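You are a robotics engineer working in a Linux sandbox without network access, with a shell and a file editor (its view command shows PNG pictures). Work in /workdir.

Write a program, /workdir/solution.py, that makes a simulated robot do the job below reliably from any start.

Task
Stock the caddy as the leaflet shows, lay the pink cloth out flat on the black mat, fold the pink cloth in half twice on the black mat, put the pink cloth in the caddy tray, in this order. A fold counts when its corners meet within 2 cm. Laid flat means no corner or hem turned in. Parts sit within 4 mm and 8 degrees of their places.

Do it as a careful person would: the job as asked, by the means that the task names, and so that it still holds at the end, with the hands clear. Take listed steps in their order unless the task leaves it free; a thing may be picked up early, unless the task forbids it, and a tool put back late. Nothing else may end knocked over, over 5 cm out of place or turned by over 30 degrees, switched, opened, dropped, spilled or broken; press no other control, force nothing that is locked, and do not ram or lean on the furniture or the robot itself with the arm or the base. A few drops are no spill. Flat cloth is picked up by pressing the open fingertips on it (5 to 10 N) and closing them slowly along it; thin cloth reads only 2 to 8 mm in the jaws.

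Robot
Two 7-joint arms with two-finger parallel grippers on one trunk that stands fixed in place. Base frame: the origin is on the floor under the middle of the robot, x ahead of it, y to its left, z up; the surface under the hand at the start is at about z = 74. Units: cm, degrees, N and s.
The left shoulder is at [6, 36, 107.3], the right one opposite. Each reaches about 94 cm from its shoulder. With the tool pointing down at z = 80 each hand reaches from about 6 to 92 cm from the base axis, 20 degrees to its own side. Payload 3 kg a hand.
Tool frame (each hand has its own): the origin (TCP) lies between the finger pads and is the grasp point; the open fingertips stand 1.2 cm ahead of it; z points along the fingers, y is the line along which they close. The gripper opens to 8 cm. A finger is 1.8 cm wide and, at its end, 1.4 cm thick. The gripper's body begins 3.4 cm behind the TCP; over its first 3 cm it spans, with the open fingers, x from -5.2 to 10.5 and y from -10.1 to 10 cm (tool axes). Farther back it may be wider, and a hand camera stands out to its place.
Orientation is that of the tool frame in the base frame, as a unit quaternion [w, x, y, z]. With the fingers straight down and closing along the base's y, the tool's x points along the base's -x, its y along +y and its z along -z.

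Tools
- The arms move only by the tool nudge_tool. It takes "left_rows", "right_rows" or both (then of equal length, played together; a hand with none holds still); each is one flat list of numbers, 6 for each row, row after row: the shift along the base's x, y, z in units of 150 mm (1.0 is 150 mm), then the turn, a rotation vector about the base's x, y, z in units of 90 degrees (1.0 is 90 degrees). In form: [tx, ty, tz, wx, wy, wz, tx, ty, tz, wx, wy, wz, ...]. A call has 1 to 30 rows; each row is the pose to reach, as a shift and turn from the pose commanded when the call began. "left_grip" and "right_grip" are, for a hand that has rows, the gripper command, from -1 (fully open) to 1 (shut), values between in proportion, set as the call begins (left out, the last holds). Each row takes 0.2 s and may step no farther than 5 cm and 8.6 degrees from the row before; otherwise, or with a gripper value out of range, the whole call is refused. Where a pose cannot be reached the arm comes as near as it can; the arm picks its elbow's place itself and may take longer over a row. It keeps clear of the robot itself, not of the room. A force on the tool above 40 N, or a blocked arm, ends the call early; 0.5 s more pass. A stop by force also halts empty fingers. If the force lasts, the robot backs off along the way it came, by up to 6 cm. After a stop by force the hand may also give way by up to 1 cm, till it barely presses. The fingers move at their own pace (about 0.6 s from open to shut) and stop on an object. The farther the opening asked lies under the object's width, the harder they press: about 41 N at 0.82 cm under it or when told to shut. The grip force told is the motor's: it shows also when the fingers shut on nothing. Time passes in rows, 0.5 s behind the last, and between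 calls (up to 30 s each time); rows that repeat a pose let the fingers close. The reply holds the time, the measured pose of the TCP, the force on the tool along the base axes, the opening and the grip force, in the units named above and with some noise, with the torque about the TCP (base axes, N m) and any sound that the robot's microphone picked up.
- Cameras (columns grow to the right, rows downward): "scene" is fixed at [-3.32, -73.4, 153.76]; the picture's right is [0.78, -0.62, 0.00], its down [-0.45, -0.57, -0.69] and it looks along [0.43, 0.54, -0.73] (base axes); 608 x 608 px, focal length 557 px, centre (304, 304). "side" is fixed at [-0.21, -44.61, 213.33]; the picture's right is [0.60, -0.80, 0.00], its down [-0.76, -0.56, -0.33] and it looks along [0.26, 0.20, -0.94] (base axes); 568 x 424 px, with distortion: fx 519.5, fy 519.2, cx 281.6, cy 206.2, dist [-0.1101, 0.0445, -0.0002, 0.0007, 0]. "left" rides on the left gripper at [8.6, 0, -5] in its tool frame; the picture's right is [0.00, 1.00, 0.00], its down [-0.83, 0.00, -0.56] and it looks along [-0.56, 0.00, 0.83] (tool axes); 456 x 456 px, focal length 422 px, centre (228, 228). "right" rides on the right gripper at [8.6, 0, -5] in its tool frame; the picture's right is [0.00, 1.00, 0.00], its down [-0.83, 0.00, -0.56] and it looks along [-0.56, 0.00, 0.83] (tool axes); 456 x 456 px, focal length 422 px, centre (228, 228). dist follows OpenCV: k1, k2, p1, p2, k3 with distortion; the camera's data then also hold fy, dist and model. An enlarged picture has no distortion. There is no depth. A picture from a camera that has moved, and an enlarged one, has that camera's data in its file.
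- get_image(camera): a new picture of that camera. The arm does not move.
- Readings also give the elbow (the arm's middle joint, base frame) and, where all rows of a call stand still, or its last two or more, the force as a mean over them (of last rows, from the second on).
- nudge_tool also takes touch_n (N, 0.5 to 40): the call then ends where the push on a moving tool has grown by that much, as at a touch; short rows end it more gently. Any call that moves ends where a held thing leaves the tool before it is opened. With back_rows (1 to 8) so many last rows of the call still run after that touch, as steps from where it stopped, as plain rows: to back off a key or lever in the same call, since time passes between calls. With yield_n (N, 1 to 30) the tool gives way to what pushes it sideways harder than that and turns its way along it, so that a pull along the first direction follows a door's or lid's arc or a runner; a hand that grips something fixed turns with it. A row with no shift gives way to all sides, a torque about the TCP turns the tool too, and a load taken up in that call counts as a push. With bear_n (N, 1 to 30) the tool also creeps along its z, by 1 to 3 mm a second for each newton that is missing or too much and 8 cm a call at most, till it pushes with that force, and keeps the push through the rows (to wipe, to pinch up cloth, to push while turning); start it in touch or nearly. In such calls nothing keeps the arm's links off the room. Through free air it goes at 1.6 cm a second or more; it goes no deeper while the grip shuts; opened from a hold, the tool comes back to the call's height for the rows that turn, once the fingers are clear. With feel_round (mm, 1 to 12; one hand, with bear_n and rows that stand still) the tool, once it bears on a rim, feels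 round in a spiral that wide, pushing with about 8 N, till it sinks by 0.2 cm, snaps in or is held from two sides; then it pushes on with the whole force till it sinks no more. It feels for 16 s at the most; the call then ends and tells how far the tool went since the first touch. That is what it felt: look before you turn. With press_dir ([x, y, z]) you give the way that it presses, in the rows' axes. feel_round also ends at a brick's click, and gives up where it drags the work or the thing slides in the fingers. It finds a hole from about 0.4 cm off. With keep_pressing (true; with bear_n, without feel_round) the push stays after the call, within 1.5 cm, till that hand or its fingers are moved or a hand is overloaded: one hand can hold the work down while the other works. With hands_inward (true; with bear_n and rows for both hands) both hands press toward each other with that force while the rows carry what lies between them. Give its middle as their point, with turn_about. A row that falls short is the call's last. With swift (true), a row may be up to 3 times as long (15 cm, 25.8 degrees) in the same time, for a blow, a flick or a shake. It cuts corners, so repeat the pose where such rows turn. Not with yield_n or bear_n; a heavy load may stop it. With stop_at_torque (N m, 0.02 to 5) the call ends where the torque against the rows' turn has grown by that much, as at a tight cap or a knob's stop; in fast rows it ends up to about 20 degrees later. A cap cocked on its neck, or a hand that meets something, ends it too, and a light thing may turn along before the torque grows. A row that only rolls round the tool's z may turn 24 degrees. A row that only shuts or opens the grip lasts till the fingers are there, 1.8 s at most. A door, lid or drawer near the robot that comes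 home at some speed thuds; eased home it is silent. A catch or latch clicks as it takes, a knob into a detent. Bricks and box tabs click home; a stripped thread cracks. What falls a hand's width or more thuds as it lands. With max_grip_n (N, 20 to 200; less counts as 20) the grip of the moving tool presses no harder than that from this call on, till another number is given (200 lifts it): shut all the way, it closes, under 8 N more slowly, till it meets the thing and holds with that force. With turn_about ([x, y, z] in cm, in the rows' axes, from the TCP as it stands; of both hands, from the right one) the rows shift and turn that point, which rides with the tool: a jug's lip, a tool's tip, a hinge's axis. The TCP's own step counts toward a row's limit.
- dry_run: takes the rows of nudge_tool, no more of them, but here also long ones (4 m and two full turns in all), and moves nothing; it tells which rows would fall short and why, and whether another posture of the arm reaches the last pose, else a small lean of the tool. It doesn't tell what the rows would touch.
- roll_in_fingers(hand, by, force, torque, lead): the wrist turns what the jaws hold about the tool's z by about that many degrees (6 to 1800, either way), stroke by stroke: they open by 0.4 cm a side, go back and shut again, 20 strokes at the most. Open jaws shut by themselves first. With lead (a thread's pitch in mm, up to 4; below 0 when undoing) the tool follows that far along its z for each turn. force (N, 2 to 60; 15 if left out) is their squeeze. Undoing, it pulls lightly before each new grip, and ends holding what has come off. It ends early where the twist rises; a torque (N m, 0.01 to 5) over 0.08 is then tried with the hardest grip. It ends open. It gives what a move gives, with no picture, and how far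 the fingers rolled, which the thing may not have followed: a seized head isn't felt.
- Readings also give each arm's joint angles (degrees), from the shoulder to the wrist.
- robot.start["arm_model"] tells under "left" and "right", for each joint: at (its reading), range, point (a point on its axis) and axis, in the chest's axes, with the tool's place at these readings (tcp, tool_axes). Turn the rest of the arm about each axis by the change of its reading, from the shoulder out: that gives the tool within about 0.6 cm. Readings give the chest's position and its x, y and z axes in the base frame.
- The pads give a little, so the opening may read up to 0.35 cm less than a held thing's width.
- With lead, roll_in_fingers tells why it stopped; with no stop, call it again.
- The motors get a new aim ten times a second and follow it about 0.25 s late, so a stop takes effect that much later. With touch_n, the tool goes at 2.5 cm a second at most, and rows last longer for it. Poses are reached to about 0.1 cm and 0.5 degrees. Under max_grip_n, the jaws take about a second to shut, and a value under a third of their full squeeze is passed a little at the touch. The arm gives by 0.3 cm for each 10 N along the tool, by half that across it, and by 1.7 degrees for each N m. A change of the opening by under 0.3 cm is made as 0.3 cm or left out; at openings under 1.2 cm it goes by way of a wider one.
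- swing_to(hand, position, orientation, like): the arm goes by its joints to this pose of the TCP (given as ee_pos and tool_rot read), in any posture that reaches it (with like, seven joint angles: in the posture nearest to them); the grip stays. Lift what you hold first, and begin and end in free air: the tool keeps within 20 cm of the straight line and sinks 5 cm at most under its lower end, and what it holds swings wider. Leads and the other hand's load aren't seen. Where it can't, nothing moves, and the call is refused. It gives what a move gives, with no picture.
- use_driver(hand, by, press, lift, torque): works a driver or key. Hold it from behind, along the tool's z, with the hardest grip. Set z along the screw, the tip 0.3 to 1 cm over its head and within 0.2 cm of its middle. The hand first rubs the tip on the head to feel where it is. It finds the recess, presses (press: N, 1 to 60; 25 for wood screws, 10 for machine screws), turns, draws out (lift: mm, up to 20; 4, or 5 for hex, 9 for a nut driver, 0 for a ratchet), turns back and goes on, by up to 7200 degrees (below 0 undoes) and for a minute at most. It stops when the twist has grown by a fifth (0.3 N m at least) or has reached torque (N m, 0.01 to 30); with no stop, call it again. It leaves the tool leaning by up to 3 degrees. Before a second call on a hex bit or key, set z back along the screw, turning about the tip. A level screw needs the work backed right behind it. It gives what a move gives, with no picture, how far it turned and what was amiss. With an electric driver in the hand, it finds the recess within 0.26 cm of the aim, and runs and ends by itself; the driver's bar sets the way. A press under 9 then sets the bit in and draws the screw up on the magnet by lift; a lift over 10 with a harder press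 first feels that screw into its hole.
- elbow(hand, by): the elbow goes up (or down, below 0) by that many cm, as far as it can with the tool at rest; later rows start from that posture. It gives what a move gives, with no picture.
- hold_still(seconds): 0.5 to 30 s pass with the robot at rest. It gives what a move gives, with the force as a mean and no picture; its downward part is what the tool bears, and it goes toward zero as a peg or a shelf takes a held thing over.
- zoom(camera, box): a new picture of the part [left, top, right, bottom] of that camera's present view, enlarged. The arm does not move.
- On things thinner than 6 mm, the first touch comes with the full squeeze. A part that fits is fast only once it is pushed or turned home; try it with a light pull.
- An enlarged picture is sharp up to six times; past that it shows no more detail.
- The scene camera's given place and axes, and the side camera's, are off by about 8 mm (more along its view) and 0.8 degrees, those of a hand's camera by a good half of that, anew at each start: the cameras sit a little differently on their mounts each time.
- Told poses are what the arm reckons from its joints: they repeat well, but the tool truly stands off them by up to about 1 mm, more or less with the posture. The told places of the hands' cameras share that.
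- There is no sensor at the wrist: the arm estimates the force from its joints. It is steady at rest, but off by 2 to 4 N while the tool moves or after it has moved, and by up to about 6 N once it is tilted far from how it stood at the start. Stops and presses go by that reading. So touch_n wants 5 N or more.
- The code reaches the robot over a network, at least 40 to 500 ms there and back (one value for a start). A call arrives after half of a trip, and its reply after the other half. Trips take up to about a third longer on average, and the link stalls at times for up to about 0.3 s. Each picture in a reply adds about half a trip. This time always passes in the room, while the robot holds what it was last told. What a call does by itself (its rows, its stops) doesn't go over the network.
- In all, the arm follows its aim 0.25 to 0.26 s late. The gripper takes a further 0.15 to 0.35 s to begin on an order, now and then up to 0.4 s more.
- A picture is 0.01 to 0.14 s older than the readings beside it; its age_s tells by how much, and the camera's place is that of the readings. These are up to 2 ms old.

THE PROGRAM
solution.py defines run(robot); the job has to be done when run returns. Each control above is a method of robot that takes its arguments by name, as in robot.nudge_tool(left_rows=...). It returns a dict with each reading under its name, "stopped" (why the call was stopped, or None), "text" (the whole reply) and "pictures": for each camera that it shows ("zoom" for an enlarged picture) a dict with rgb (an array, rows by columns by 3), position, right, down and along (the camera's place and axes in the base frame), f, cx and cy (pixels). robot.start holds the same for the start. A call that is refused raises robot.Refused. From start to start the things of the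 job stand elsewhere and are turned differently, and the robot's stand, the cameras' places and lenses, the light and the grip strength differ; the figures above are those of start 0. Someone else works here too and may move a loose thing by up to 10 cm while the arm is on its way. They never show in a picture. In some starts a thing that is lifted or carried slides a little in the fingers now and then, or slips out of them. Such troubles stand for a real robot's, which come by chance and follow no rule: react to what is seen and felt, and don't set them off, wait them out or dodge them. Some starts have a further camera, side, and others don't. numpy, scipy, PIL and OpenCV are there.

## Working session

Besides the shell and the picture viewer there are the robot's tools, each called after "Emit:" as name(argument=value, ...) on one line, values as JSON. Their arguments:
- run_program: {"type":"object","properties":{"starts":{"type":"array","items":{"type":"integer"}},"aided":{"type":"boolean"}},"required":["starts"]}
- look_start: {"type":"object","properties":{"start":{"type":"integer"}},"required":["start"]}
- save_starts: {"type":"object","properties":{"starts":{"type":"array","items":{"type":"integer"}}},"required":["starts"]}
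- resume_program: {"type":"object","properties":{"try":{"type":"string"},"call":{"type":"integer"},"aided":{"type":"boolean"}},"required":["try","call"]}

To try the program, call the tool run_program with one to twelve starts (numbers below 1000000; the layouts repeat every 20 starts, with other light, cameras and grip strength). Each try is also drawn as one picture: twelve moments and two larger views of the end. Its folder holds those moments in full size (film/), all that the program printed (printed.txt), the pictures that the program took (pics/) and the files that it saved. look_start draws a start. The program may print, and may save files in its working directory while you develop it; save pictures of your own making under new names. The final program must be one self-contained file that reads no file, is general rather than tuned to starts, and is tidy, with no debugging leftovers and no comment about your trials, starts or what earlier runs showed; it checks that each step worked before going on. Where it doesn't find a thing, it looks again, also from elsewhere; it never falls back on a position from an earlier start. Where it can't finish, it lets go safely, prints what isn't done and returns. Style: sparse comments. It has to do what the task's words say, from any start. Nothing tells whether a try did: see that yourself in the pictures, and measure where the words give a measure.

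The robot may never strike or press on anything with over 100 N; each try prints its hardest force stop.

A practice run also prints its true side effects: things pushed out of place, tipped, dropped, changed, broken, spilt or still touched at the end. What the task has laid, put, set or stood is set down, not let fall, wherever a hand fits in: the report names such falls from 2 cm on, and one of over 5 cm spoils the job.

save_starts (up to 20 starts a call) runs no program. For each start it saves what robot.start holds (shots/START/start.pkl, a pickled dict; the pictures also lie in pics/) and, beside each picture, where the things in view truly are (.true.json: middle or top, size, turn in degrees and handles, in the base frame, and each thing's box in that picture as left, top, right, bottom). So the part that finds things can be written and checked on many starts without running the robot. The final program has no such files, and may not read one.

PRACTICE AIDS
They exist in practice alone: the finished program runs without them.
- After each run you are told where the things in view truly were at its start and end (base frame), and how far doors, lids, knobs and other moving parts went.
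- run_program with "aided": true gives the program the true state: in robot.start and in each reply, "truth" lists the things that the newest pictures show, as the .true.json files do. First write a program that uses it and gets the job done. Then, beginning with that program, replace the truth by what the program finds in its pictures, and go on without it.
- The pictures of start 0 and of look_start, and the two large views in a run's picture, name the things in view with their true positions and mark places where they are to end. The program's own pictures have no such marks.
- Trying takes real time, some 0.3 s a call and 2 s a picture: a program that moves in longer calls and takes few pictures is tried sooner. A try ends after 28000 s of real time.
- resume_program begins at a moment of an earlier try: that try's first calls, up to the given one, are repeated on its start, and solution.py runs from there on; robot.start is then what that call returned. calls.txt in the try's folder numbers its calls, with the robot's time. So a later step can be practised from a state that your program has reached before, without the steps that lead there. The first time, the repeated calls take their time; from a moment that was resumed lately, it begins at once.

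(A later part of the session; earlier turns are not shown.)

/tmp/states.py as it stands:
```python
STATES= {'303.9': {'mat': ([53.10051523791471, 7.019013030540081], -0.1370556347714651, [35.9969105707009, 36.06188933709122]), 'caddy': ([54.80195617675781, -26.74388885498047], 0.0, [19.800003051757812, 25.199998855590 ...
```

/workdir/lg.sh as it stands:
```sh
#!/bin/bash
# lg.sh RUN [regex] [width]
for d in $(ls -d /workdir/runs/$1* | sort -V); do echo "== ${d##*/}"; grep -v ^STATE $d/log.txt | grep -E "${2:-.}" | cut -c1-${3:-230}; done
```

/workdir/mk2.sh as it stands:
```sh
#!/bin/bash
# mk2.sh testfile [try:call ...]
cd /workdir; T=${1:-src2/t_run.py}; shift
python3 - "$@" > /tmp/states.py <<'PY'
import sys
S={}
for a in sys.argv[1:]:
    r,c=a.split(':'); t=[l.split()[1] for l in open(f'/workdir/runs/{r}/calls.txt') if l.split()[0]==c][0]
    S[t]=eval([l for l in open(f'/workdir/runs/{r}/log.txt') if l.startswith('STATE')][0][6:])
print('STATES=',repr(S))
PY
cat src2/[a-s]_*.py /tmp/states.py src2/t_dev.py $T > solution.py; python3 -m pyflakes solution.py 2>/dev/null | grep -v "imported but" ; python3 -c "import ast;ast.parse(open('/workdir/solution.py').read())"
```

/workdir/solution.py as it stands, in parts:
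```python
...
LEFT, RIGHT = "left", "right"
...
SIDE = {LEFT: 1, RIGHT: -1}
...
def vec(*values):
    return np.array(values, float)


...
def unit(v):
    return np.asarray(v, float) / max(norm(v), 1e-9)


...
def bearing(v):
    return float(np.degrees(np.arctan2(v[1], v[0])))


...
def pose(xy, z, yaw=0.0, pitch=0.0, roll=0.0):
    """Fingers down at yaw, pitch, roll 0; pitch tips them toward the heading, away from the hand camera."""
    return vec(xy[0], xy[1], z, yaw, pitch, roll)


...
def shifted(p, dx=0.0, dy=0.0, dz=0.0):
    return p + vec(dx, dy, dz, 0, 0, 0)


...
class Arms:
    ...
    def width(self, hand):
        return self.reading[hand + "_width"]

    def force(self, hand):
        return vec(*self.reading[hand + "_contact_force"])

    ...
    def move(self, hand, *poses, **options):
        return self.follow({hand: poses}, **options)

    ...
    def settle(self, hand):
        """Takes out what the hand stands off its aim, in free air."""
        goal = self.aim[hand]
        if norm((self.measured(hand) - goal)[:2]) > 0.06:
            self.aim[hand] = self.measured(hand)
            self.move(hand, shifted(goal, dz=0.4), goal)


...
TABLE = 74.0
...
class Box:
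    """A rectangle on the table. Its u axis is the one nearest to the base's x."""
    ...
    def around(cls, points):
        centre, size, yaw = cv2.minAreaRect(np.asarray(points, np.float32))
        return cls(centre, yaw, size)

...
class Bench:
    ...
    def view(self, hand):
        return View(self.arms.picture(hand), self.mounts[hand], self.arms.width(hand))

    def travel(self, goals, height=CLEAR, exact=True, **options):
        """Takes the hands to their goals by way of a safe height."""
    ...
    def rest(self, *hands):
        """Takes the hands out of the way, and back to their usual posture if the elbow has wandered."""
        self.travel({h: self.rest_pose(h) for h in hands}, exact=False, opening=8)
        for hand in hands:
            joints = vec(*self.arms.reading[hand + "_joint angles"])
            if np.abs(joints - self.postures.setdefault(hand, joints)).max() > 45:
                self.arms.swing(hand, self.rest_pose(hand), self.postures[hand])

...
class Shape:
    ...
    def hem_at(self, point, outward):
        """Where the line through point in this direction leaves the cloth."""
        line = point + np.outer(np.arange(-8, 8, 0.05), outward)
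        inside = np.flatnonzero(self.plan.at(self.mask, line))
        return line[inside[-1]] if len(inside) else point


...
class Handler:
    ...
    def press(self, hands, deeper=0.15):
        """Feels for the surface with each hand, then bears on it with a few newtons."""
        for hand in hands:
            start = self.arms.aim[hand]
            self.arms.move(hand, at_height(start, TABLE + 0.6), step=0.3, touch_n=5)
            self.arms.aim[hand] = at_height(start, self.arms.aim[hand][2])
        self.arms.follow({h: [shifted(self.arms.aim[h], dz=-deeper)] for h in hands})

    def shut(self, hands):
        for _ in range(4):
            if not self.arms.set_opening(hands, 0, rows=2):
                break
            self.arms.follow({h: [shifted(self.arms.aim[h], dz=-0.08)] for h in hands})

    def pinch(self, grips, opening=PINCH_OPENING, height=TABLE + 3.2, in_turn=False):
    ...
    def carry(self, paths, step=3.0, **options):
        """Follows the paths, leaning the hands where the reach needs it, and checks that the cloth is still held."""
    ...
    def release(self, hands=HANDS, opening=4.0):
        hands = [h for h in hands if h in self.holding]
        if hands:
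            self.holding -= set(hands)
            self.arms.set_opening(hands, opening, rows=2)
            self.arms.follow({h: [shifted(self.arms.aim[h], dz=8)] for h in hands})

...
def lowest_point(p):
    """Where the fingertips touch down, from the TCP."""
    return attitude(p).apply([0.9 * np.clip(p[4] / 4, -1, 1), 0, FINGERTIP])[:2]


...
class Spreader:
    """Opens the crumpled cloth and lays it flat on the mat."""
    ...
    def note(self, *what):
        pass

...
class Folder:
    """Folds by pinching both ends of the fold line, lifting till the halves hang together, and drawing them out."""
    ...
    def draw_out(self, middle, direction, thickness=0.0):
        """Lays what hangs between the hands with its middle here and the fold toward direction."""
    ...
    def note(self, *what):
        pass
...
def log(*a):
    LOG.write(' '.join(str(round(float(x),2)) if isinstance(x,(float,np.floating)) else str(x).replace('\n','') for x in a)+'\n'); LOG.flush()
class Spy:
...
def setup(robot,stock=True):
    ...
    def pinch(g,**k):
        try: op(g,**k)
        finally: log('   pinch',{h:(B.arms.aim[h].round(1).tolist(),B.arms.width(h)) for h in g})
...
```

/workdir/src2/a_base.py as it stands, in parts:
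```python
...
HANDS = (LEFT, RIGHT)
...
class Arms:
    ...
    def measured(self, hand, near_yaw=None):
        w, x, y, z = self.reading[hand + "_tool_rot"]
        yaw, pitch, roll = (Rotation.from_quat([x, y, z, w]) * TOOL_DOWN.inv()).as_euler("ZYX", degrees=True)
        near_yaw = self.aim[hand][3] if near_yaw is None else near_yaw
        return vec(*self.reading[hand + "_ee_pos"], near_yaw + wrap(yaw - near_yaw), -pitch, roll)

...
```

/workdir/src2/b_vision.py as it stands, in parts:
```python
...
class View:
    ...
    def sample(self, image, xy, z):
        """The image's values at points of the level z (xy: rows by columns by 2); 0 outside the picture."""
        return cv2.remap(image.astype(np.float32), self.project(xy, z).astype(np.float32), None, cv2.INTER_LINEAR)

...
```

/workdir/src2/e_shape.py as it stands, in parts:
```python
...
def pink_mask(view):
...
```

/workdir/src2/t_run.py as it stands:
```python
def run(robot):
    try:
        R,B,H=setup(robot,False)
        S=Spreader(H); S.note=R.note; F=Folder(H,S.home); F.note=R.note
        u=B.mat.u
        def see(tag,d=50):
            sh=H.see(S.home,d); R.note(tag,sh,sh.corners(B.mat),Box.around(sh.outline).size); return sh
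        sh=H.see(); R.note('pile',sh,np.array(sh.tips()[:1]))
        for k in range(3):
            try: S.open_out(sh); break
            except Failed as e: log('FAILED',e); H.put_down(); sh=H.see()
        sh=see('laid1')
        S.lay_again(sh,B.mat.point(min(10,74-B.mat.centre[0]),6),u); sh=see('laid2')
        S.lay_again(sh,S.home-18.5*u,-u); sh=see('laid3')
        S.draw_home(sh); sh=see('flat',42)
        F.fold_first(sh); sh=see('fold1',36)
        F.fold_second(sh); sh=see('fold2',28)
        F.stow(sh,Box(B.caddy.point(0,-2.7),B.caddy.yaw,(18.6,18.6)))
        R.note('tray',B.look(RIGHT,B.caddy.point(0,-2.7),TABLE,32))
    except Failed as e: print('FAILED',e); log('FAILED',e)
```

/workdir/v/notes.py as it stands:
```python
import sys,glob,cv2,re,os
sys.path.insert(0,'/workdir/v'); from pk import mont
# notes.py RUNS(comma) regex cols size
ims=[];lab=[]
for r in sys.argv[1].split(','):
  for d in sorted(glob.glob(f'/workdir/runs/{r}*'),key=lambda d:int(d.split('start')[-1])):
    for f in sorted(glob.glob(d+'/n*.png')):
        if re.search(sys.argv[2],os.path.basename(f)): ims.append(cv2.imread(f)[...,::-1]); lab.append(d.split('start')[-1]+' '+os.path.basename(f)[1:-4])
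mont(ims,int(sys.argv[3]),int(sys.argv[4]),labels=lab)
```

View /workdir/v/m.png

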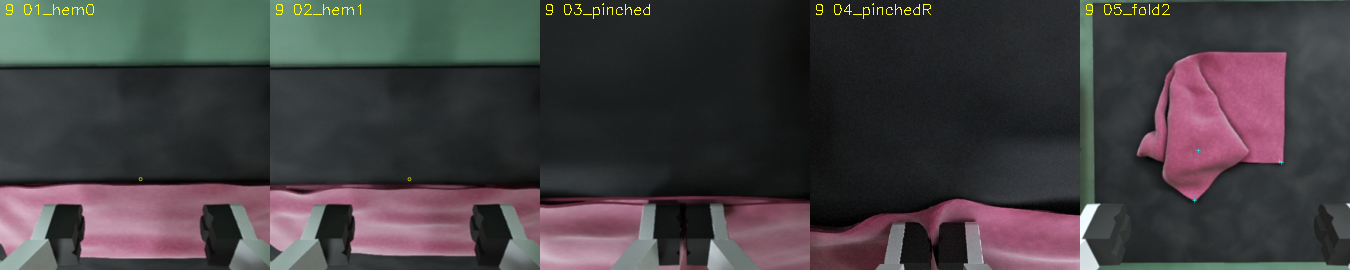

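```bash
cd /workdir
cat > src2/t_x.py <<'E'
def run(robot):
    try:
        R,B,H=setup(robot,False)
        S=Spreader(H); F=Folder(H,S.home)
        u,v=B.mat.u,B.mat.v; A=B.arms
        def see(tag,d=36):
            sh=H.see(S.home,d); R.note(tag,sh,Box.around(sh.outline).size); return sh
        sh=see('fold1'); box=Box.around(sh.outline); out=box.v
        hem=sh.hem_at(box.centre+7.5*out,out)-0.25*out; edge=sh.hem_at(box.centre-7.5*out,-out)+0.25*out
        def grip(hand,inside,z,pitch=15):
            o=out*SIDE[hand]; g=pose((hem if hand==LEFT else edge)-inside*o,z,bearing(-o),pitch); return shifted(g,*-lowest_point(g))
        if MODE==1:
            B.rest(LEFT)
            H.pinch({RIGHT:grip(RIGHT,0.5,0,6)},opening=5)
            g=A.aim[RIGHT]
            def side(tag):
                B.travel({LEFT:pose(box.centre+vec(-4,30),TABLE+16,-90,25)},exact=False,opening=8); R.note(tag,B.view(LEFT))
            H.carry({RIGHT:[pose(g[:2]+2*out,TABLE+9,g[3],0)]},step=1.5); side('lift9')
            H.carry({RIGHT:[pose(g[:2]+7*out,TABLE+18,g[3],-25),pose(g[:2]+8*out,TABLE+27,g[3],-40)]},step=1.5); side('hang')
            B.rest(LEFT)
            d=unit(-u-v); c=S.home; y=g[3]+45
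            H.carry({RIGHT:[pose(c+s*d,TABLE+z,y,p) for s,z,p in ((-14,27,-40),(-14,21.5,-40),(-9,18,-40),(0,10,-40),(6,6,-30),(9,4,-20))]},step=1.5)
            H.release()
        else:
            B.travel({RIGHT:grip(RIGHT,4.3,TABLE+3,12),LEFT:grip(LEFT,0.45,TABLE+4)},opening=5); A.settle(LEFT)
            R.note('before',B.view(LEFT),hem)
            H.press([RIGHT],0.15); log(A.move(RIGHT,shifted(A.aim[RIGHT],*-1.1*out),step=0.3),A.force(RIGHT))
            R.note('held',B.view(LEFT),hem)
            H.press([LEFT],0.15); H.shut([LEFT]); H.holding.add(LEFT); log('w',A.width(LEFT))
            A.move(LEFT,shifted(A.aim[LEFT],dz=0.12)); R.note('pinched',B.view(LEFT))
            A.move(RIGHT,shifted(A.aim[RIGHT],dz=2.5))
            H.pinch({RIGHT:grip(RIGHT,0.2,0,8)},opening=5,in_turn=True); R.note('pinchedR',B.view(RIGHT))
            F.draw_out(S.home-3.5*u,-u,0.2)
        sh=see('fold2',28)
    except Failed as e: print('FAILED',e); log('FAILED',e)
E
./mk2.sh src2/t_x.py 050_start9:121; echo "MODE=1" >> solution.py
```

```text
(no output)
```

Emit:
resume_program(try="050_start9", call=121, aided=true)

```text
start 9: the program ran to its end; ended at 358 s after 21 calls; force stops 0; side effects: none; picture: runs/056_start9/film.png
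truly, at the start (base frame, cm): spray bottle middle [45.2, -51.1, 79.7], turned 44.0 degrees; glue stick middle [40.4, -20.5, 78.6], turned -13.0 degrees; oil dropper middle [38.7, -30.4, 78.4], turned -101.0 degrees; tube of nozzle needles middle [36.0, -20.5, 78.3], turned -120.0 degrees; pink cloth middle [58.5, 40.2, 76.4], its own corners [[49.0, 34.3, 74.1], [60.3, 38.2, 74.1], [64.1, 51.3, 74.1], [58.3, 34.5, 74.8]], 19% lying open; black mat top [53.2, 7.0, 74.3], turned -90.0 degrees; caddy tray top [54.7, -29.5, 74.7], turned -90.0 degrees; cleaning caddy middle [54.7, -26.8, 75.6], turned -90.0 degrees
truly, at the end (base frame, cm): spray bottle middle [45.2, -51.1, 79.7], turned 44.0 degrees; glue stick middle [40.4, -20.5, 78.6], turned -13.0 degrees; oil dropper middle [38.7, -30.4, 78.4], turned -101.0 degrees; tube of nozzle needles middle [36.0, -20.5, 78.3], turned -120.0 degrees; pink cloth middle [54.8, 7.4, 75.3], its own corners [[63.3, 12.1, 74.7], [61.7, 12.3, 74.4], [61.0, 13.5, 74.4], [63.8, 12.8, 75.9]], 26% lying open; black mat top [53.2, 7.0, 74.3], turned -90.0 degrees; caddy tray top [54.7, -29.5, 74.7], turned -90.0 degrees; leaflet middle [87.5, 6.8, 87.3], turned -101.0 degrees; cleaning caddy middle [54.7, -26.8, 75.6], turned -90.0 degrees
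```

```bash
cd /workdir && echo "MODE=2" >> solution.py
```

```text
(no output)
```

Emit:
resume_program(try="050_start9", call=121, aided=true)

```text
start 9: the program ran to its end; ended at 364 s after 26 calls; force stops 0; side effects: none; picture: runs/057_start9/film.png
truly, at the start (base frame, cm): spray bottle middle [45.2, -51.1, 79.7], turned 44.0 degrees; glue stick middle [40.4, -20.5, 78.6], turned -13.0 degrees; oil dropper middle [38.7, -30.4, 78.4], turned -101.0 degrees; tube of nozzle needles middle [36.0, -20.5, 78.3], turned -120.0 degrees; pink cloth middle [58.5, 40.2, 76.4], its own corners [[49.0, 34.3, 74.1], [60.3, 38.2, 74.1], [64.1, 51.3, 74.1], [58.3, 34.5, 74.8]], 19% lying open; black mat top [53.2, 7.0, 74.3], turned -90.0 degrees; caddy tray top [54.7, -29.5, 74.7], turned -90.0 degrees; cleaning caddy middle [54.7, -26.8, 75.6], turned -90.0 degrees
truly, at the end (base frame, cm): spray bottle middle [45.2, -51.1, 79.7], turned 44.0 degrees; glue stick middle [40.4, -20.5, 78.6], turned -13.0 degrees; oil dropper middle [38.7, -30.4, 78.4], turned -101.0 degrees; tube of nozzle needles middle [36.0, -20.5, 78.3], turned -120.0 degrees; pink cloth middle [52.1, 5.6, 75.3], its own corners [[55.3, 3.3, 74.4], [57.0, 15.0, 74.4], [57.4, 15.3, 74.5], [62.6, 5.0, 74.4]], 32% lying open; black mat top [53.2, 7.0, 74.3], turned -90.0 degrees; caddy tray top [54.7, -29.5, 74.7], turned -90.0 degrees; leaflet middle [87.5, 6.8, 87.3], turned -101.0 degrees; cleaning caddy middle [54.7, -26.8, 75.6], turned -90.0 degrees
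```

```bash
cd /workdir; ./lg.sh 056 . 200;./lg.sh 057 . 200; rm -f v/m.png; python3 v/notes.py 056,057 'lift|hang|bef|held|pinch|fold2' 4 290
```

```text
== 056_start9
[2] 306 fold1 area 0.510 [30.9 15.6] | ([[38.9, 15.2, 74.4], [39.0, 15.5, 74.5], [68.3, 15.5, 75.4], [67.7, 15.3, 74.4]], 0.52, 75.5)
   pinch {'right': ([53.6, 2.5, 76.5, 89.8, 6.0, 0.0], 0.21)}
[11] 328 lift9 | ([[39.8, 13.0, 74.4], [40.6, 12.8, 74.7], [66.5, 13.7, 75.0], [67.5, 13.6, 74.4]], 0.4, 82.9)
[14] 334 hang | ([[52.7, 6.8, 81.5], [52.1, 8.0, 82.0], [54.7, 8.6, 81.7], [58.7, 4.2, 81.9]], 0.14, 101.3)
[21] 357 fold2 area 0.270 [17.7 16.7] | ([[63.3, 12.1, 74.7], [61.7, 12.3, 74.4], [61.0, 13.5, 74.4], [63.8, 12.8, 75.9]], 0.26, 78.1)
== 057_start9
[2] 306 fold1 area 0.510 [30.9 15.6] | ([[38.9, 15.2, 74.4], [39.0, 15.5, 74.5], [68.3, 15.5, 75.4], [67.7, 15.3, 74.4]], 0.52, 75.5)
[4] 312 before [53.7 16. ] | ([[38.9, 15.2, 74.4], [39.0, 15.5, 74.5], [68.3, 15.5, 75.4], [67.7, 15.3, 74.4]], 0.52, 75.5)
None [0.6 2.3 5.2]
[8] 318 held [53.7 16. ] | ([[38.9, 15.2, 74.4], [39.2, 15.2, 74.6], [68.0, 15.1, 75.4], [67.8, 15.3, 74.4]], 0.51, 75.4)
w 0.29
[13] 330 pinched | ([[38.9, 15.2, 74.4], [41.1, 16.3, 74.4], [66.8, 15.8, 75.5], [67.7, 15.3, 74.4]], 0.5, 76.0)
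   pinch {'right': ([53.6, 2.2, 75.7, 89.8, 8.0, 0.0], 0.36)}
[20] 346 pinchedR | ([[38.9, 14.7, 74.4], [40.9, 15.0, 74.7], [66.8, 15.3, 75.2], [67.9, 15.1, 74.4]], 0.48, 76.7)
[26] 363 fold2 area 0.326 [20.6 19.6] | ([[55.3, 3.3, 74.4], [57.0, 15.0, 74.4], [57.4, 15.3, 74.5], [62.6, 5.0, 74.4]], 0.32, 78.3)
```

View /workdir/v/m.png

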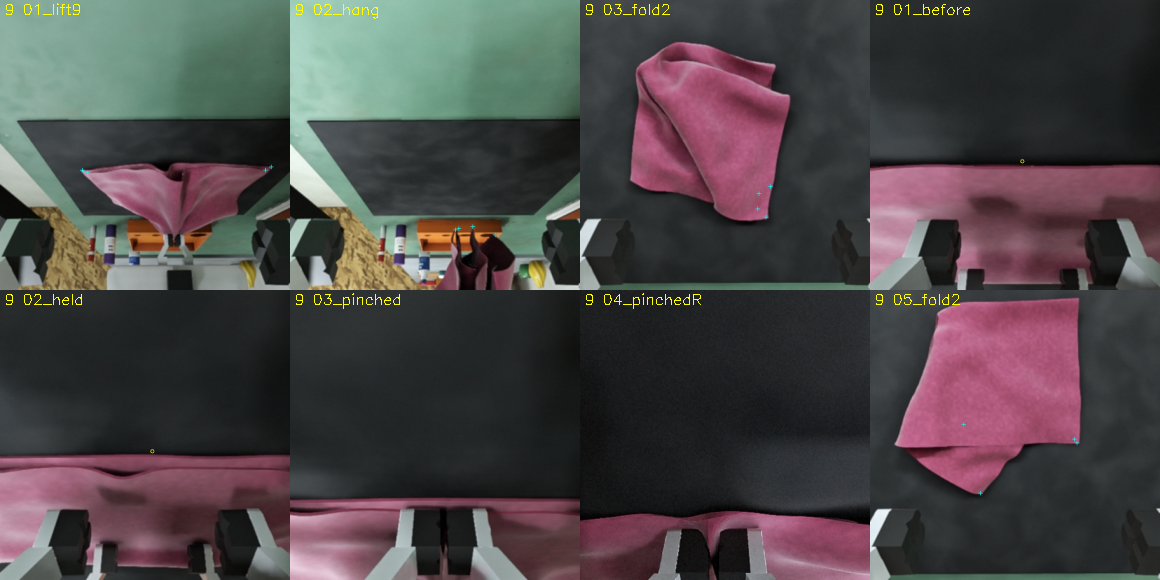

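```bash
cd /workdir
for r in 033 036 037 038 039; do echo == $r; cut -c1-210 runs/${r}_start0/printed.txt | tail -9; done; sed -n '/def run/,$p' runs/039_start0/solution.py | cut -c1-200 | head -40
```

```text
== 033
   pin 0 {'left': np.float64(75.74), 'right': np.float64(75.64)} [0.22, 0.22]
 t 280.2 | l [43.79  7.03 76.44] w0.22 f[-0.6 -1.7 -2.4] r [ 44.92 -19.07  76.25] w0.22 f[ 0.4  1.  -0.4] | [[58.2, -20.3, 75.0], [56.8, 9.2, 75.2], [33.2, 9.7, 74.7], [32.0, -20.0, 74.4]] 0.87 76.5
 t 282.4 | l [43.78  7.1  84.37] w0.22 f[ 0.4 -1.7 -2.2] r [ 44.89 -19.1   84.33] w0.22 f[-1.5 -0.2 -1.7] | [[54.1, -20.2, 74.4], [52.1, 9.2, 74.7], [36.4, 9.4, 74.8], [36.9, -20.2, 74.4]] 0.59 84.4
 t 284.8 | l [43.75  7.1  93.37] w0.22 f[-0.3 -2.7 -1.4] r [ 44.96 -18.98  93.31] w0.22 f[-0.7 -1.4 -0.1] | [[45.6, -20.7, 78.8], [44.9, 8.8, 80.0], [42.4, 9.9, 80.7], [44.2, -19.5, 79.1]] 0.1 93.4
 t 290.6 | l [54.05  7.08 77.49] w0.22 f[-0.6 -0.9 -1.1] r [ 54.   -19.06  77.47] w0.22 f[-0.9 -0.5  0.3] | [[41.9, -20.9, 74.6], [42.1, 8.9, 74.4], [42.5, 9.8, 74.8], [41.6, -19.8, 74.8]] 0.47 77.6
 t 292.4 | l [55.53  7.03 76.68] w0.22 f[-0.9 -2.8  3. ] r [ 55.46 -19.05  76.58] w0.22 f[-1.5  1.5  0.4] | [[42.7, -20.8, 74.6], [43.1, 9.0, 74.4], [44.2, 9.9, 74.8], [42.5, -19.7, 74.6]] 0.49 76.8
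 t 294.8 | l [55.61  7.11 76.58] w4.03 f[ 0.5 -1.4 -0.9] r [ 55.48 -19.05  76.62] w4.03 f[-1.1  1.6 -0.1] | [[42.7, -20.8, 74.6], [43.1, 9.0, 74.4], [44.2, 9.9, 74.9], [42.5, -19.7, 74.6]] 0.51 76.2
 t 303.3 | l [ 45.1   35.02 104.96] w4.03 f[ 1.1 -1.7 -1. ] r [ 52.4   -6.99 109.02] w4.03 f[-0.3 -0.7 -1.1] | [[42.7, -20.8, 74.6], [43.1, 9.0, 74.4], [44.2, 9.9, 74.9], [42.5, -19.7, 74.6]] 0.51 76.2
== 036
   pin 0 {'right': np.float64(75.72)} [0.55]
 t 317.5 | l [45.96 22.   90.01] w4.03 f[-0.2 -2.5 -1.4] r [55.53 -5.6  76.36] w0.55 f[-0.3  0.2 -1.9] | [[43.5, -20.7, 74.6], [43.2, 9.0, 74.4], [45.1, 9.3, 75.1], [43.9, -19.1, 74.8]] 0.48 76.8
 t 319.3 | l [45.96 22.   90.01] w4.03 f[-0.2 -2.3 -1.5] r [55.54 -5.63 79.39] w0.55 f[ 1.  -0.4 -0.7] | [[43.8, -20.4, 74.7], [43.4, 8.9, 74.4], [45.3, 8.9, 75.2], [44.2, -18.8, 75.0]] 0.47 79.4
 t 321.1 | l [45.97 22.   90.  ] w4.03 f[-0.1 -2.7 -1.7] r [55.64 -5.59 82.37] w0.55 f[ 0.6  2.2 -2.7] | [[45.1, -19.6, 74.7], [44.6, 8.1, 74.4], [46.4, 8.0, 75.2], [45.4, -18.0, 74.9]] 0.42 82.3
 t 323.1 | l [45.97 22.   90.  ] w4.03 f[ 0.4 -2.6 -2. ] r [55.64 -5.61 86.33] w0.55 f[ 1.3  0.4 -0.6] | [[47.7, -17.7, 74.7], [46.9, 6.0, 74.4], [48.7, 5.8, 74.9], [47.7, -15.7, 74.8]] 0.33 86.2
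 t 325.3 | l [45.96 21.99 90.  ] w4.03 f[ 0.4 -2.9 -1.7] r [55.59 -5.63 91.32] w0.55 f[ 1.2  0.8 -1.8] | [[51.9, -14.1, 74.4], [51.4, 0.1, 74.4], [53.2, -0.2, 74.4], [51.0, -12.2, 75.2]] 0.19 91.1
 t 327.6 | l [45.97 21.99 90.  ] w4.03 f[ 0.5 -2.6 -1.5] r [55.61 -5.62 96.38] w0.55 f[ 0.3 -0.5 -0.9] | [[52.9, -10.4, 76.3], [54.1, -3.7, 76.0], [53.0, -2.2, 78.2], [51.6, -10.1, 78.8]] 0.16 96.2
== 037
 t 316.2 | l [58.01 -5.6  90.  ] w4.03 f[ 0.9 -0.4  0.3] r [43.39 -5.6  77.01] w5.03 f[ 2.3 -0.5 -0.8] | [[42.7, -20.8, 74.6], [43.1, 9.0, 74.4], [44.2, 9.9, 74.9], [42.5, -19.7, 74.6]] 0.51 76.2
   pin 0 {'left': np.float64(75.86), 'right': np.float64(75.99)} [0.26, 0.26]
 t 329.9 | l [55.29 -5.6  76.52] w0.26 f[-2.3 -1.4 -1.9] r [43.46 -5.56 76.65] w0.26 f[ 3.9  0.3 -2.8] | [[43.1, -20.8, 74.7], [43.2, 9.0, 74.4], [43.0, 7.6, 75.0], [42.0, -17.0, 74.9]] 0.48 76.9
 329.9 | [55.29 -5.6  76.52] f[-2.3 -1.4 -1.9] w0.26 q[2.7, 57.5, 42.2, 94.2, -37.5, 53.0, -121.2] el[35.6, 29.1, 119.1] | [43.46 -5.56 76.65] f[ 3.9  0.3 -2.8] w0.26 q[-4.5, 33.9, 37.0, 135.4, -87.2, 26.0, 108
 t 332.1 | l [55.32 -5.7  83.55] w0.26 f[-2.7 -1.8 -1.3] r [43.45 -5.63 83.62] w0.26 f[ 3.7 -1.1 -2.1] | [[44.2, -18.3, 74.8], [44.3, 7.0, 74.4], [42.8, 4.1, 74.7], [42.9, -13.6, 74.4]] 0.39 83.8
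 t 334.5 | l [55.39 -5.65 93.5 ] w0.26 f[-2.1 -0.1  0. ] r [43.54 -5.65 93.64] w0.26 f[ 5.2 -1.9 -1.3] | [[55.8, -9.6, 74.4], [52.7, -0.9, 74.4], [43.2, -3.2, 79.3], [43.0, -5.3, 80.8]] 0.14 93.8
 t 340.8 | l [ 55.31 -15.51  76.87] w0.22 f[-3.6  0.9 -0.3] r [ 43.47 -15.49  76.79] w0.26 f[ 3.7  0.3 -1.2] | [[59.5, -5.4, 74.4], [53.9, 0.1, 76.2], [43.4, -2.3, 74.4], [43.5, -5.5, 74.4]] 0.29 81.7
 t 343.0 | l [ 55.36 -15.51  76.91] w4.03 f[-0.8  0.3 -0.5] r [ 43.41 -15.51  76.84] w3.96 f[-0.1  0.4  0. ] | [[59.5, -5.3, 74.4], [53.9, 0.3, 76.0], [43.4, -2.2, 74.4], [43.5, -5.5, 74.4]] 0.31 81.9
 t 354.2 | l [ 45.01  35.   104.96] w4.03 f[-0.2 -1.1 -1.8] r [52.33 -6.98 98.99] w3.96 f[-0.8  0.6 -2.3] | [[59.5, -5.3, 74.4], [53.9, 0.2, 76.0], [43.4, -2.2, 74.4], [43.5, -5.5, 74.4]] 0.32 81.8
== 038
   pin 0 {'left': np.float64(75.7)} [0.26]
 t 325.9 | l [55.88 -5.57 76.54] w0.26 f[ 2.  -0.5  1.6] r [42.83 -5.53 76.97] w5.03 f[ 0.2 -0.1 -0.7] | [[43.6, -20.6, 74.7], [43.1, 9.0, 74.4], [45.0, 9.3, 75.1], [43.8, -19.0, 74.9]] 0.48 76.9
 t 329.5 | l [55.9  -5.56 76.58] w0.22 f[ 1.8 -0.8  0.5] r [42.83 -5.5  75.83] w5.03 f[ 1.2 -0.3  1.4] | [[43.6, -20.6, 74.7], [43.2, 9.0, 74.4], [45.0, 9.2, 75.1], [43.8, -19.0, 74.9]] 0.48 76.9
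 t 336.2 | l [55.9  -5.55 76.58] w0.22 f[ 1.6 -0.9  0.5] r [42.86 -5.44 75.82] w0.44 f[0.8 2.6 3.5] | [[42.4, -18.9, 74.8], [42.3, 7.8, 74.4], [43.4, 7.7, 75.1], [42.5, -17.1, 74.9]] 0.46 77.0
== 039
 t 341.6 | l [55.9  -5.58 83.5 ] w0.22 f[ 0.5 -2.3 -1.2] r [42.8  -5.63 83.41] w0.26 f[ 1.4  0.6 -2.1] | [[42.2, -15.5, 74.4], [41.6, 3.9, 74.4], [42.6, 3.7, 74.7], [42.3, -13.8, 74.8]] 0.35 84.3
 t 344.3 | l [55.96 -5.59 93.5 ] w0.22 f[-0.8 -2.8  0.2] r [42.77 -5.53 93.49] w0.26 f[ 0.8 -0.2 -0.5] | [[42.7, -5.9, 78.7], [42.7, -5.7, 78.8], [43.3, -2.5, 80.3], [42.4, -7.7, 81.3]] 0.09 94.3
 t 350.7 | l [ 56.03 -15.56  76.88] w0.3 f[-1.5  0.5  1.7] r [ 42.78 -15.65  76.77] w0.26 f[1.3 1.2 2.1] | [[42.9, -2.8, 74.4], [41.5, -2.5, 74.4], [42.3, -2.8, 75.0], [42.8, -6.8, 74.4]] 0.25 77.6
 t 352.9 | l [ 55.97 -15.61  76.79] w4.0 f[-0.3 -1.3 -1.1] r [ 42.77 -15.63  76.77] w3.96 f[0.9 0.8 2.1] | [[42.9, -2.7, 74.4], [41.5, -2.5, 74.4], [42.3, -2.8, 75.1], [42.7, -6.8, 74.4]] 0.27 76.8
 t 364.1 | l [ 45.02  34.95 104.9 ] w4.0 f[-0.5 -2.5 -1. ] r [52.2  -7.19 98.91] w3.96 f[-2.  -0.3 -0.6] | [[42.9, -2.7, 74.4], [41.5, -2.5, 74.4], [42.3, -2.8, 75.1], [42.7, -6.8, 74.4]] 0.27 76.6
def run(robot):
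    x=X(robot)
    def see(t=''): x.img('right'); x.img('left'); x.show(t)
    x.by('right',[0,0,0.8])
    for dz in (7,10):
        x.path({h:[(x.cmd[h][0]+[0,0,dz],None)] for h in H},step=2); see()
    x.img('scene')
    xs={h:x.cmd[h][0][0] for h in H}
    def P(L,**k): x.path({h:[([xs[h],a,b],None) for a,b in L] for h in H},**k)
    P([(1,93),(1,90),(-4,85),(-10,79.5),(-14,77.5),(-15.5,76.9)],step=1.5); see()
    x.grip(H,4,rows=2); see()
    x.path({h:[(x.cmd[h][0]+[0,0,15],None)] for h in H}); x.go('left',[55,20,100],down(-90)); x.go('left',[45,35,105],down(0)); x.top('right',[48,-7],z=108); x.show()
```

```bash
cd /workdir && cat > src2/t_x.py <<'E'
FOLD_WAY = ((-15.0, 20.0), (-15.0, 16.8), (-10.0, 15.0), (-5.0, 11.0), (1.0, 5.5), (5.0, 3.5), (6.5, 2.7))
def run(robot):
    try:
        R,B,H=setup(robot,False)
        S=Spreader(H); F=Folder(H,S.home)
        u,v=B.mat.u,B.mat.v; A=B.arms
        def see(tag,d=36):
            sh=H.see(S.home,d); R.note(tag,sh,Box.around(sh.outline).size); return sh
        sh=see('fold1'); box=Box.around(sh.outline); out=box.v
        hem=sh.hem_at(box.centre+7.5*out,out)-0.3*out; edge=sh.hem_at(box.centre-7.5*out,-out)+0.3*out
        def grip(hand,inside,z,pitch=15):
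            o=out*SIDE[hand]; g=pose((hem if hand==LEFT else edge)-inside*o,z,bearing(-o),pitch); return shifted(g,*-lowest_point(g))
        B.travel({RIGHT:grip(RIGHT,5.0,TABLE+3,14),LEFT:grip(LEFT,0.0,TABLE+3.5,20)},opening=5)
        vw=B.view(LEFT); t=vec(-out[1],out[0])
        s=np.arange(-2,2,0.02); xy=hem+np.arange(-2.5,2.6,0.5)[:,None,None]*t+s[None,:,None]*out
        m=vw.sample(pink_mask(vw),xy,74.35)>0.5; e=np.array([s[np.flatnonzero(r)[-1]] for r in m]); log('hem',(e*10).round(1))
        hem=hem+np.median(e)*out
        R.note('before',vw,hem)
        H.press([RIGHT],0.17); log(A.move(RIGHT,shifted(A.aim[RIGHT],*-2.4*out),step=0.4),A.force(RIGHT))
        A.move(LEFT,grip(LEFT,0.4,TABLE+3.0,20)); A.settle(LEFT)
        R.note('held',B.view(LEFT),hem)
        H.press([LEFT],0.15); log('z',A.measured(LEFT)[2],A.force(LEFT),(A.measured(LEFT)-grip(LEFT,0.4,0,20))[:2]*10)
        A.move(RIGHT,shifted(A.aim[RIGHT],*1.0*out),shifted(A.aim[RIGHT],*1.0*out,2.5),step=0.6)
        R.note('landed',B.view(LEFT),hem)
        H.shut([LEFT]); H.holding.add(LEFT); log('w',A.width(LEFT))
        A.move(LEFT,shifted(A.aim[LEFT],dz=0.12)); R.note('pinched',B.view(LEFT))
        H.pinch({RIGHT:grip(RIGHT,0.0,0,8)},opening=5,in_turn=True); R.note('pinchedR',B.view(RIGHT))
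        oc=H.carry
        def carry(*a,**k):
            r=oc(*a,**k); R.note('carry',B.view(LEFT),[A.width(h) for h in HANDS]); return r
        H.carry=carry
        F.draw_out(S.home-3.5*u,-u,0.2)
        sh=see('fold2',28)
    except Failed as e: print('FAILED',e); log('FAILED',e)
E
./mk2.sh src2/t_x.py 050_start9:121
```

```text
(no output)
```

Emit:
resume_program(try="050_start9", call=121, aided=true)

```text
start 9: the program ran to its end; ended at 368 s after 31 calls; force stops 0; side effects: none; picture: runs/058_start9/film.png
truly, at the start (base frame, cm): spray bottle middle [45.2, -51.1, 79.7], turned 44.0 degrees; glue stick middle [40.4, -20.5, 78.6], turned -13.0 degrees; oil dropper middle [38.7, -30.4, 78.4], turned -101.0 degrees; tube of nozzle needles middle [36.0, -20.5, 78.3], turned -120.0 degrees; pink cloth middle [58.5, 40.2, 76.4], its own corners [[49.0, 34.3, 74.1], [60.3, 38.2, 74.1], [64.1, 51.3, 74.1], [58.3, 34.5, 74.8]], 19% lying open; black mat top [53.2, 7.0, 74.3], turned -90.0 degrees; caddy tray top [54.7, -29.5, 74.7], turned -90.0 degrees; cleaning caddy middle [54.7, -26.8, 75.6], turned -90.0 degrees
truly, at the end (base frame, cm): spray bottle middle [45.2, -51.1, 79.7], turned 44.0 degrees; glue stick middle [40.4, -20.5, 78.6], turned -13.0 degrees; oil dropper middle [38.7, -30.4, 78.4], turned -101.0 degrees; tube of nozzle needles middle [36.0, -20.5, 78.3], turned -120.0 degrees; pink cloth middle [50.2, 8.6, 75.1], its own corners [[56.6, 16.5, 74.5], [56.0, 14.6, 74.4], [57.4, 15.0, 76.1], [56.6, 14.1, 74.7]], 26% lying open; black mat top [53.2, 7.0, 74.3], turned -90.0 degrees; caddy tray top [54.7, -29.5, 74.7], turned -90.0 degrees; leaflet middle [87.5, 6.8, 87.3], turned -101.0 degrees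; cleaning caddy middle [54.7, -26.8, 75.6], turned -90.0 degrees
```

```bash
cd /workdir; ./lg.sh 058 . 200; rm -f v/m.png; python3 v/notes.py 058 'held|land|pinch|fold2' 5 260
```

```text
== 058_start9
[2] 306 fold1 area 0.510 [30.9 15.6] | ([[38.9, 15.2, 74.4], [39.0, 15.5, 74.5], [68.3, 15.5, 75.4], [67.7, 15.3, 74.4]], 0.52, 75.5)
hem [-4.2 -4.2 -3.6 -3.6 -3.  -2.4 -2.4 -2.4 -2.4 -2.4 -3. ]
[4] 312 before [53.7 15.6] | ([[38.9, 15.2, 74.4], [39.0, 15.5, 74.5], [68.3, 15.5, 75.4], [67.7, 15.3, 74.4]], 0.52, 75.5)
None [0.8 3.  4.4]
[9] 320 held [53.7 15.6] | ([[38.9, 15.2, 74.4], [39.5, 14.1, 74.8], [67.5, 14.5, 75.4], [67.8, 15.3, 74.4]], 0.52, 75.9)
z 75.94 [-0.7  2.1  5.5] [0.3 0.2]
[13] 326 landed [53.7 15.6] | ([[38.9, 15.2, 74.4], [39.4, 14.1, 74.7], [67.7, 14.6, 75.4], [67.8, 15.3, 74.4]], 0.52, 75.8)
w 0.4
[16] 334 pinched | ([[40.4, 16.2, 74.4], [40.6, 15.2, 74.7], [66.2, 15.7, 75.5], [66.8, 15.9, 74.4]], 0.48, 76.3)
   pinch {'right': ([53.6, 2.0, 75.7, 89.8, 8.0, 0.0], 0.36)}
[22] 346 pinchedR | ([[40.4, 15.9, 74.4], [40.5, 14.4, 74.6], [66.6, 15.5, 75.1], [66.8, 15.9, 74.4]], 0.45, 77.0)
[24] 350 carry [0.4, 0.21] | ([[65.1, 16.4, 79.5], [64.9, 14.4, 80.0], [68.1, 14.6, 80.2], [65.2, 14.3, 80.0]], 0.1, 94.7)
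[27] 357 carry [0.4, 0.21] | ([[56.6, 16.4, 74.5], [56.0, 14.6, 74.4], [57.3, 14.9, 76.1], [56.6, 14.1, 74.7]], 0.23, 77.7)
[31] 367 fold2 area 0.266 [16.1 16. ] | ([[56.6, 16.5, 74.5], [56.0, 14.6, 74.4], [57.4, 15.0, 76.1], [56.6, 14.1, 74.7]], 0.26, 77.1)
```

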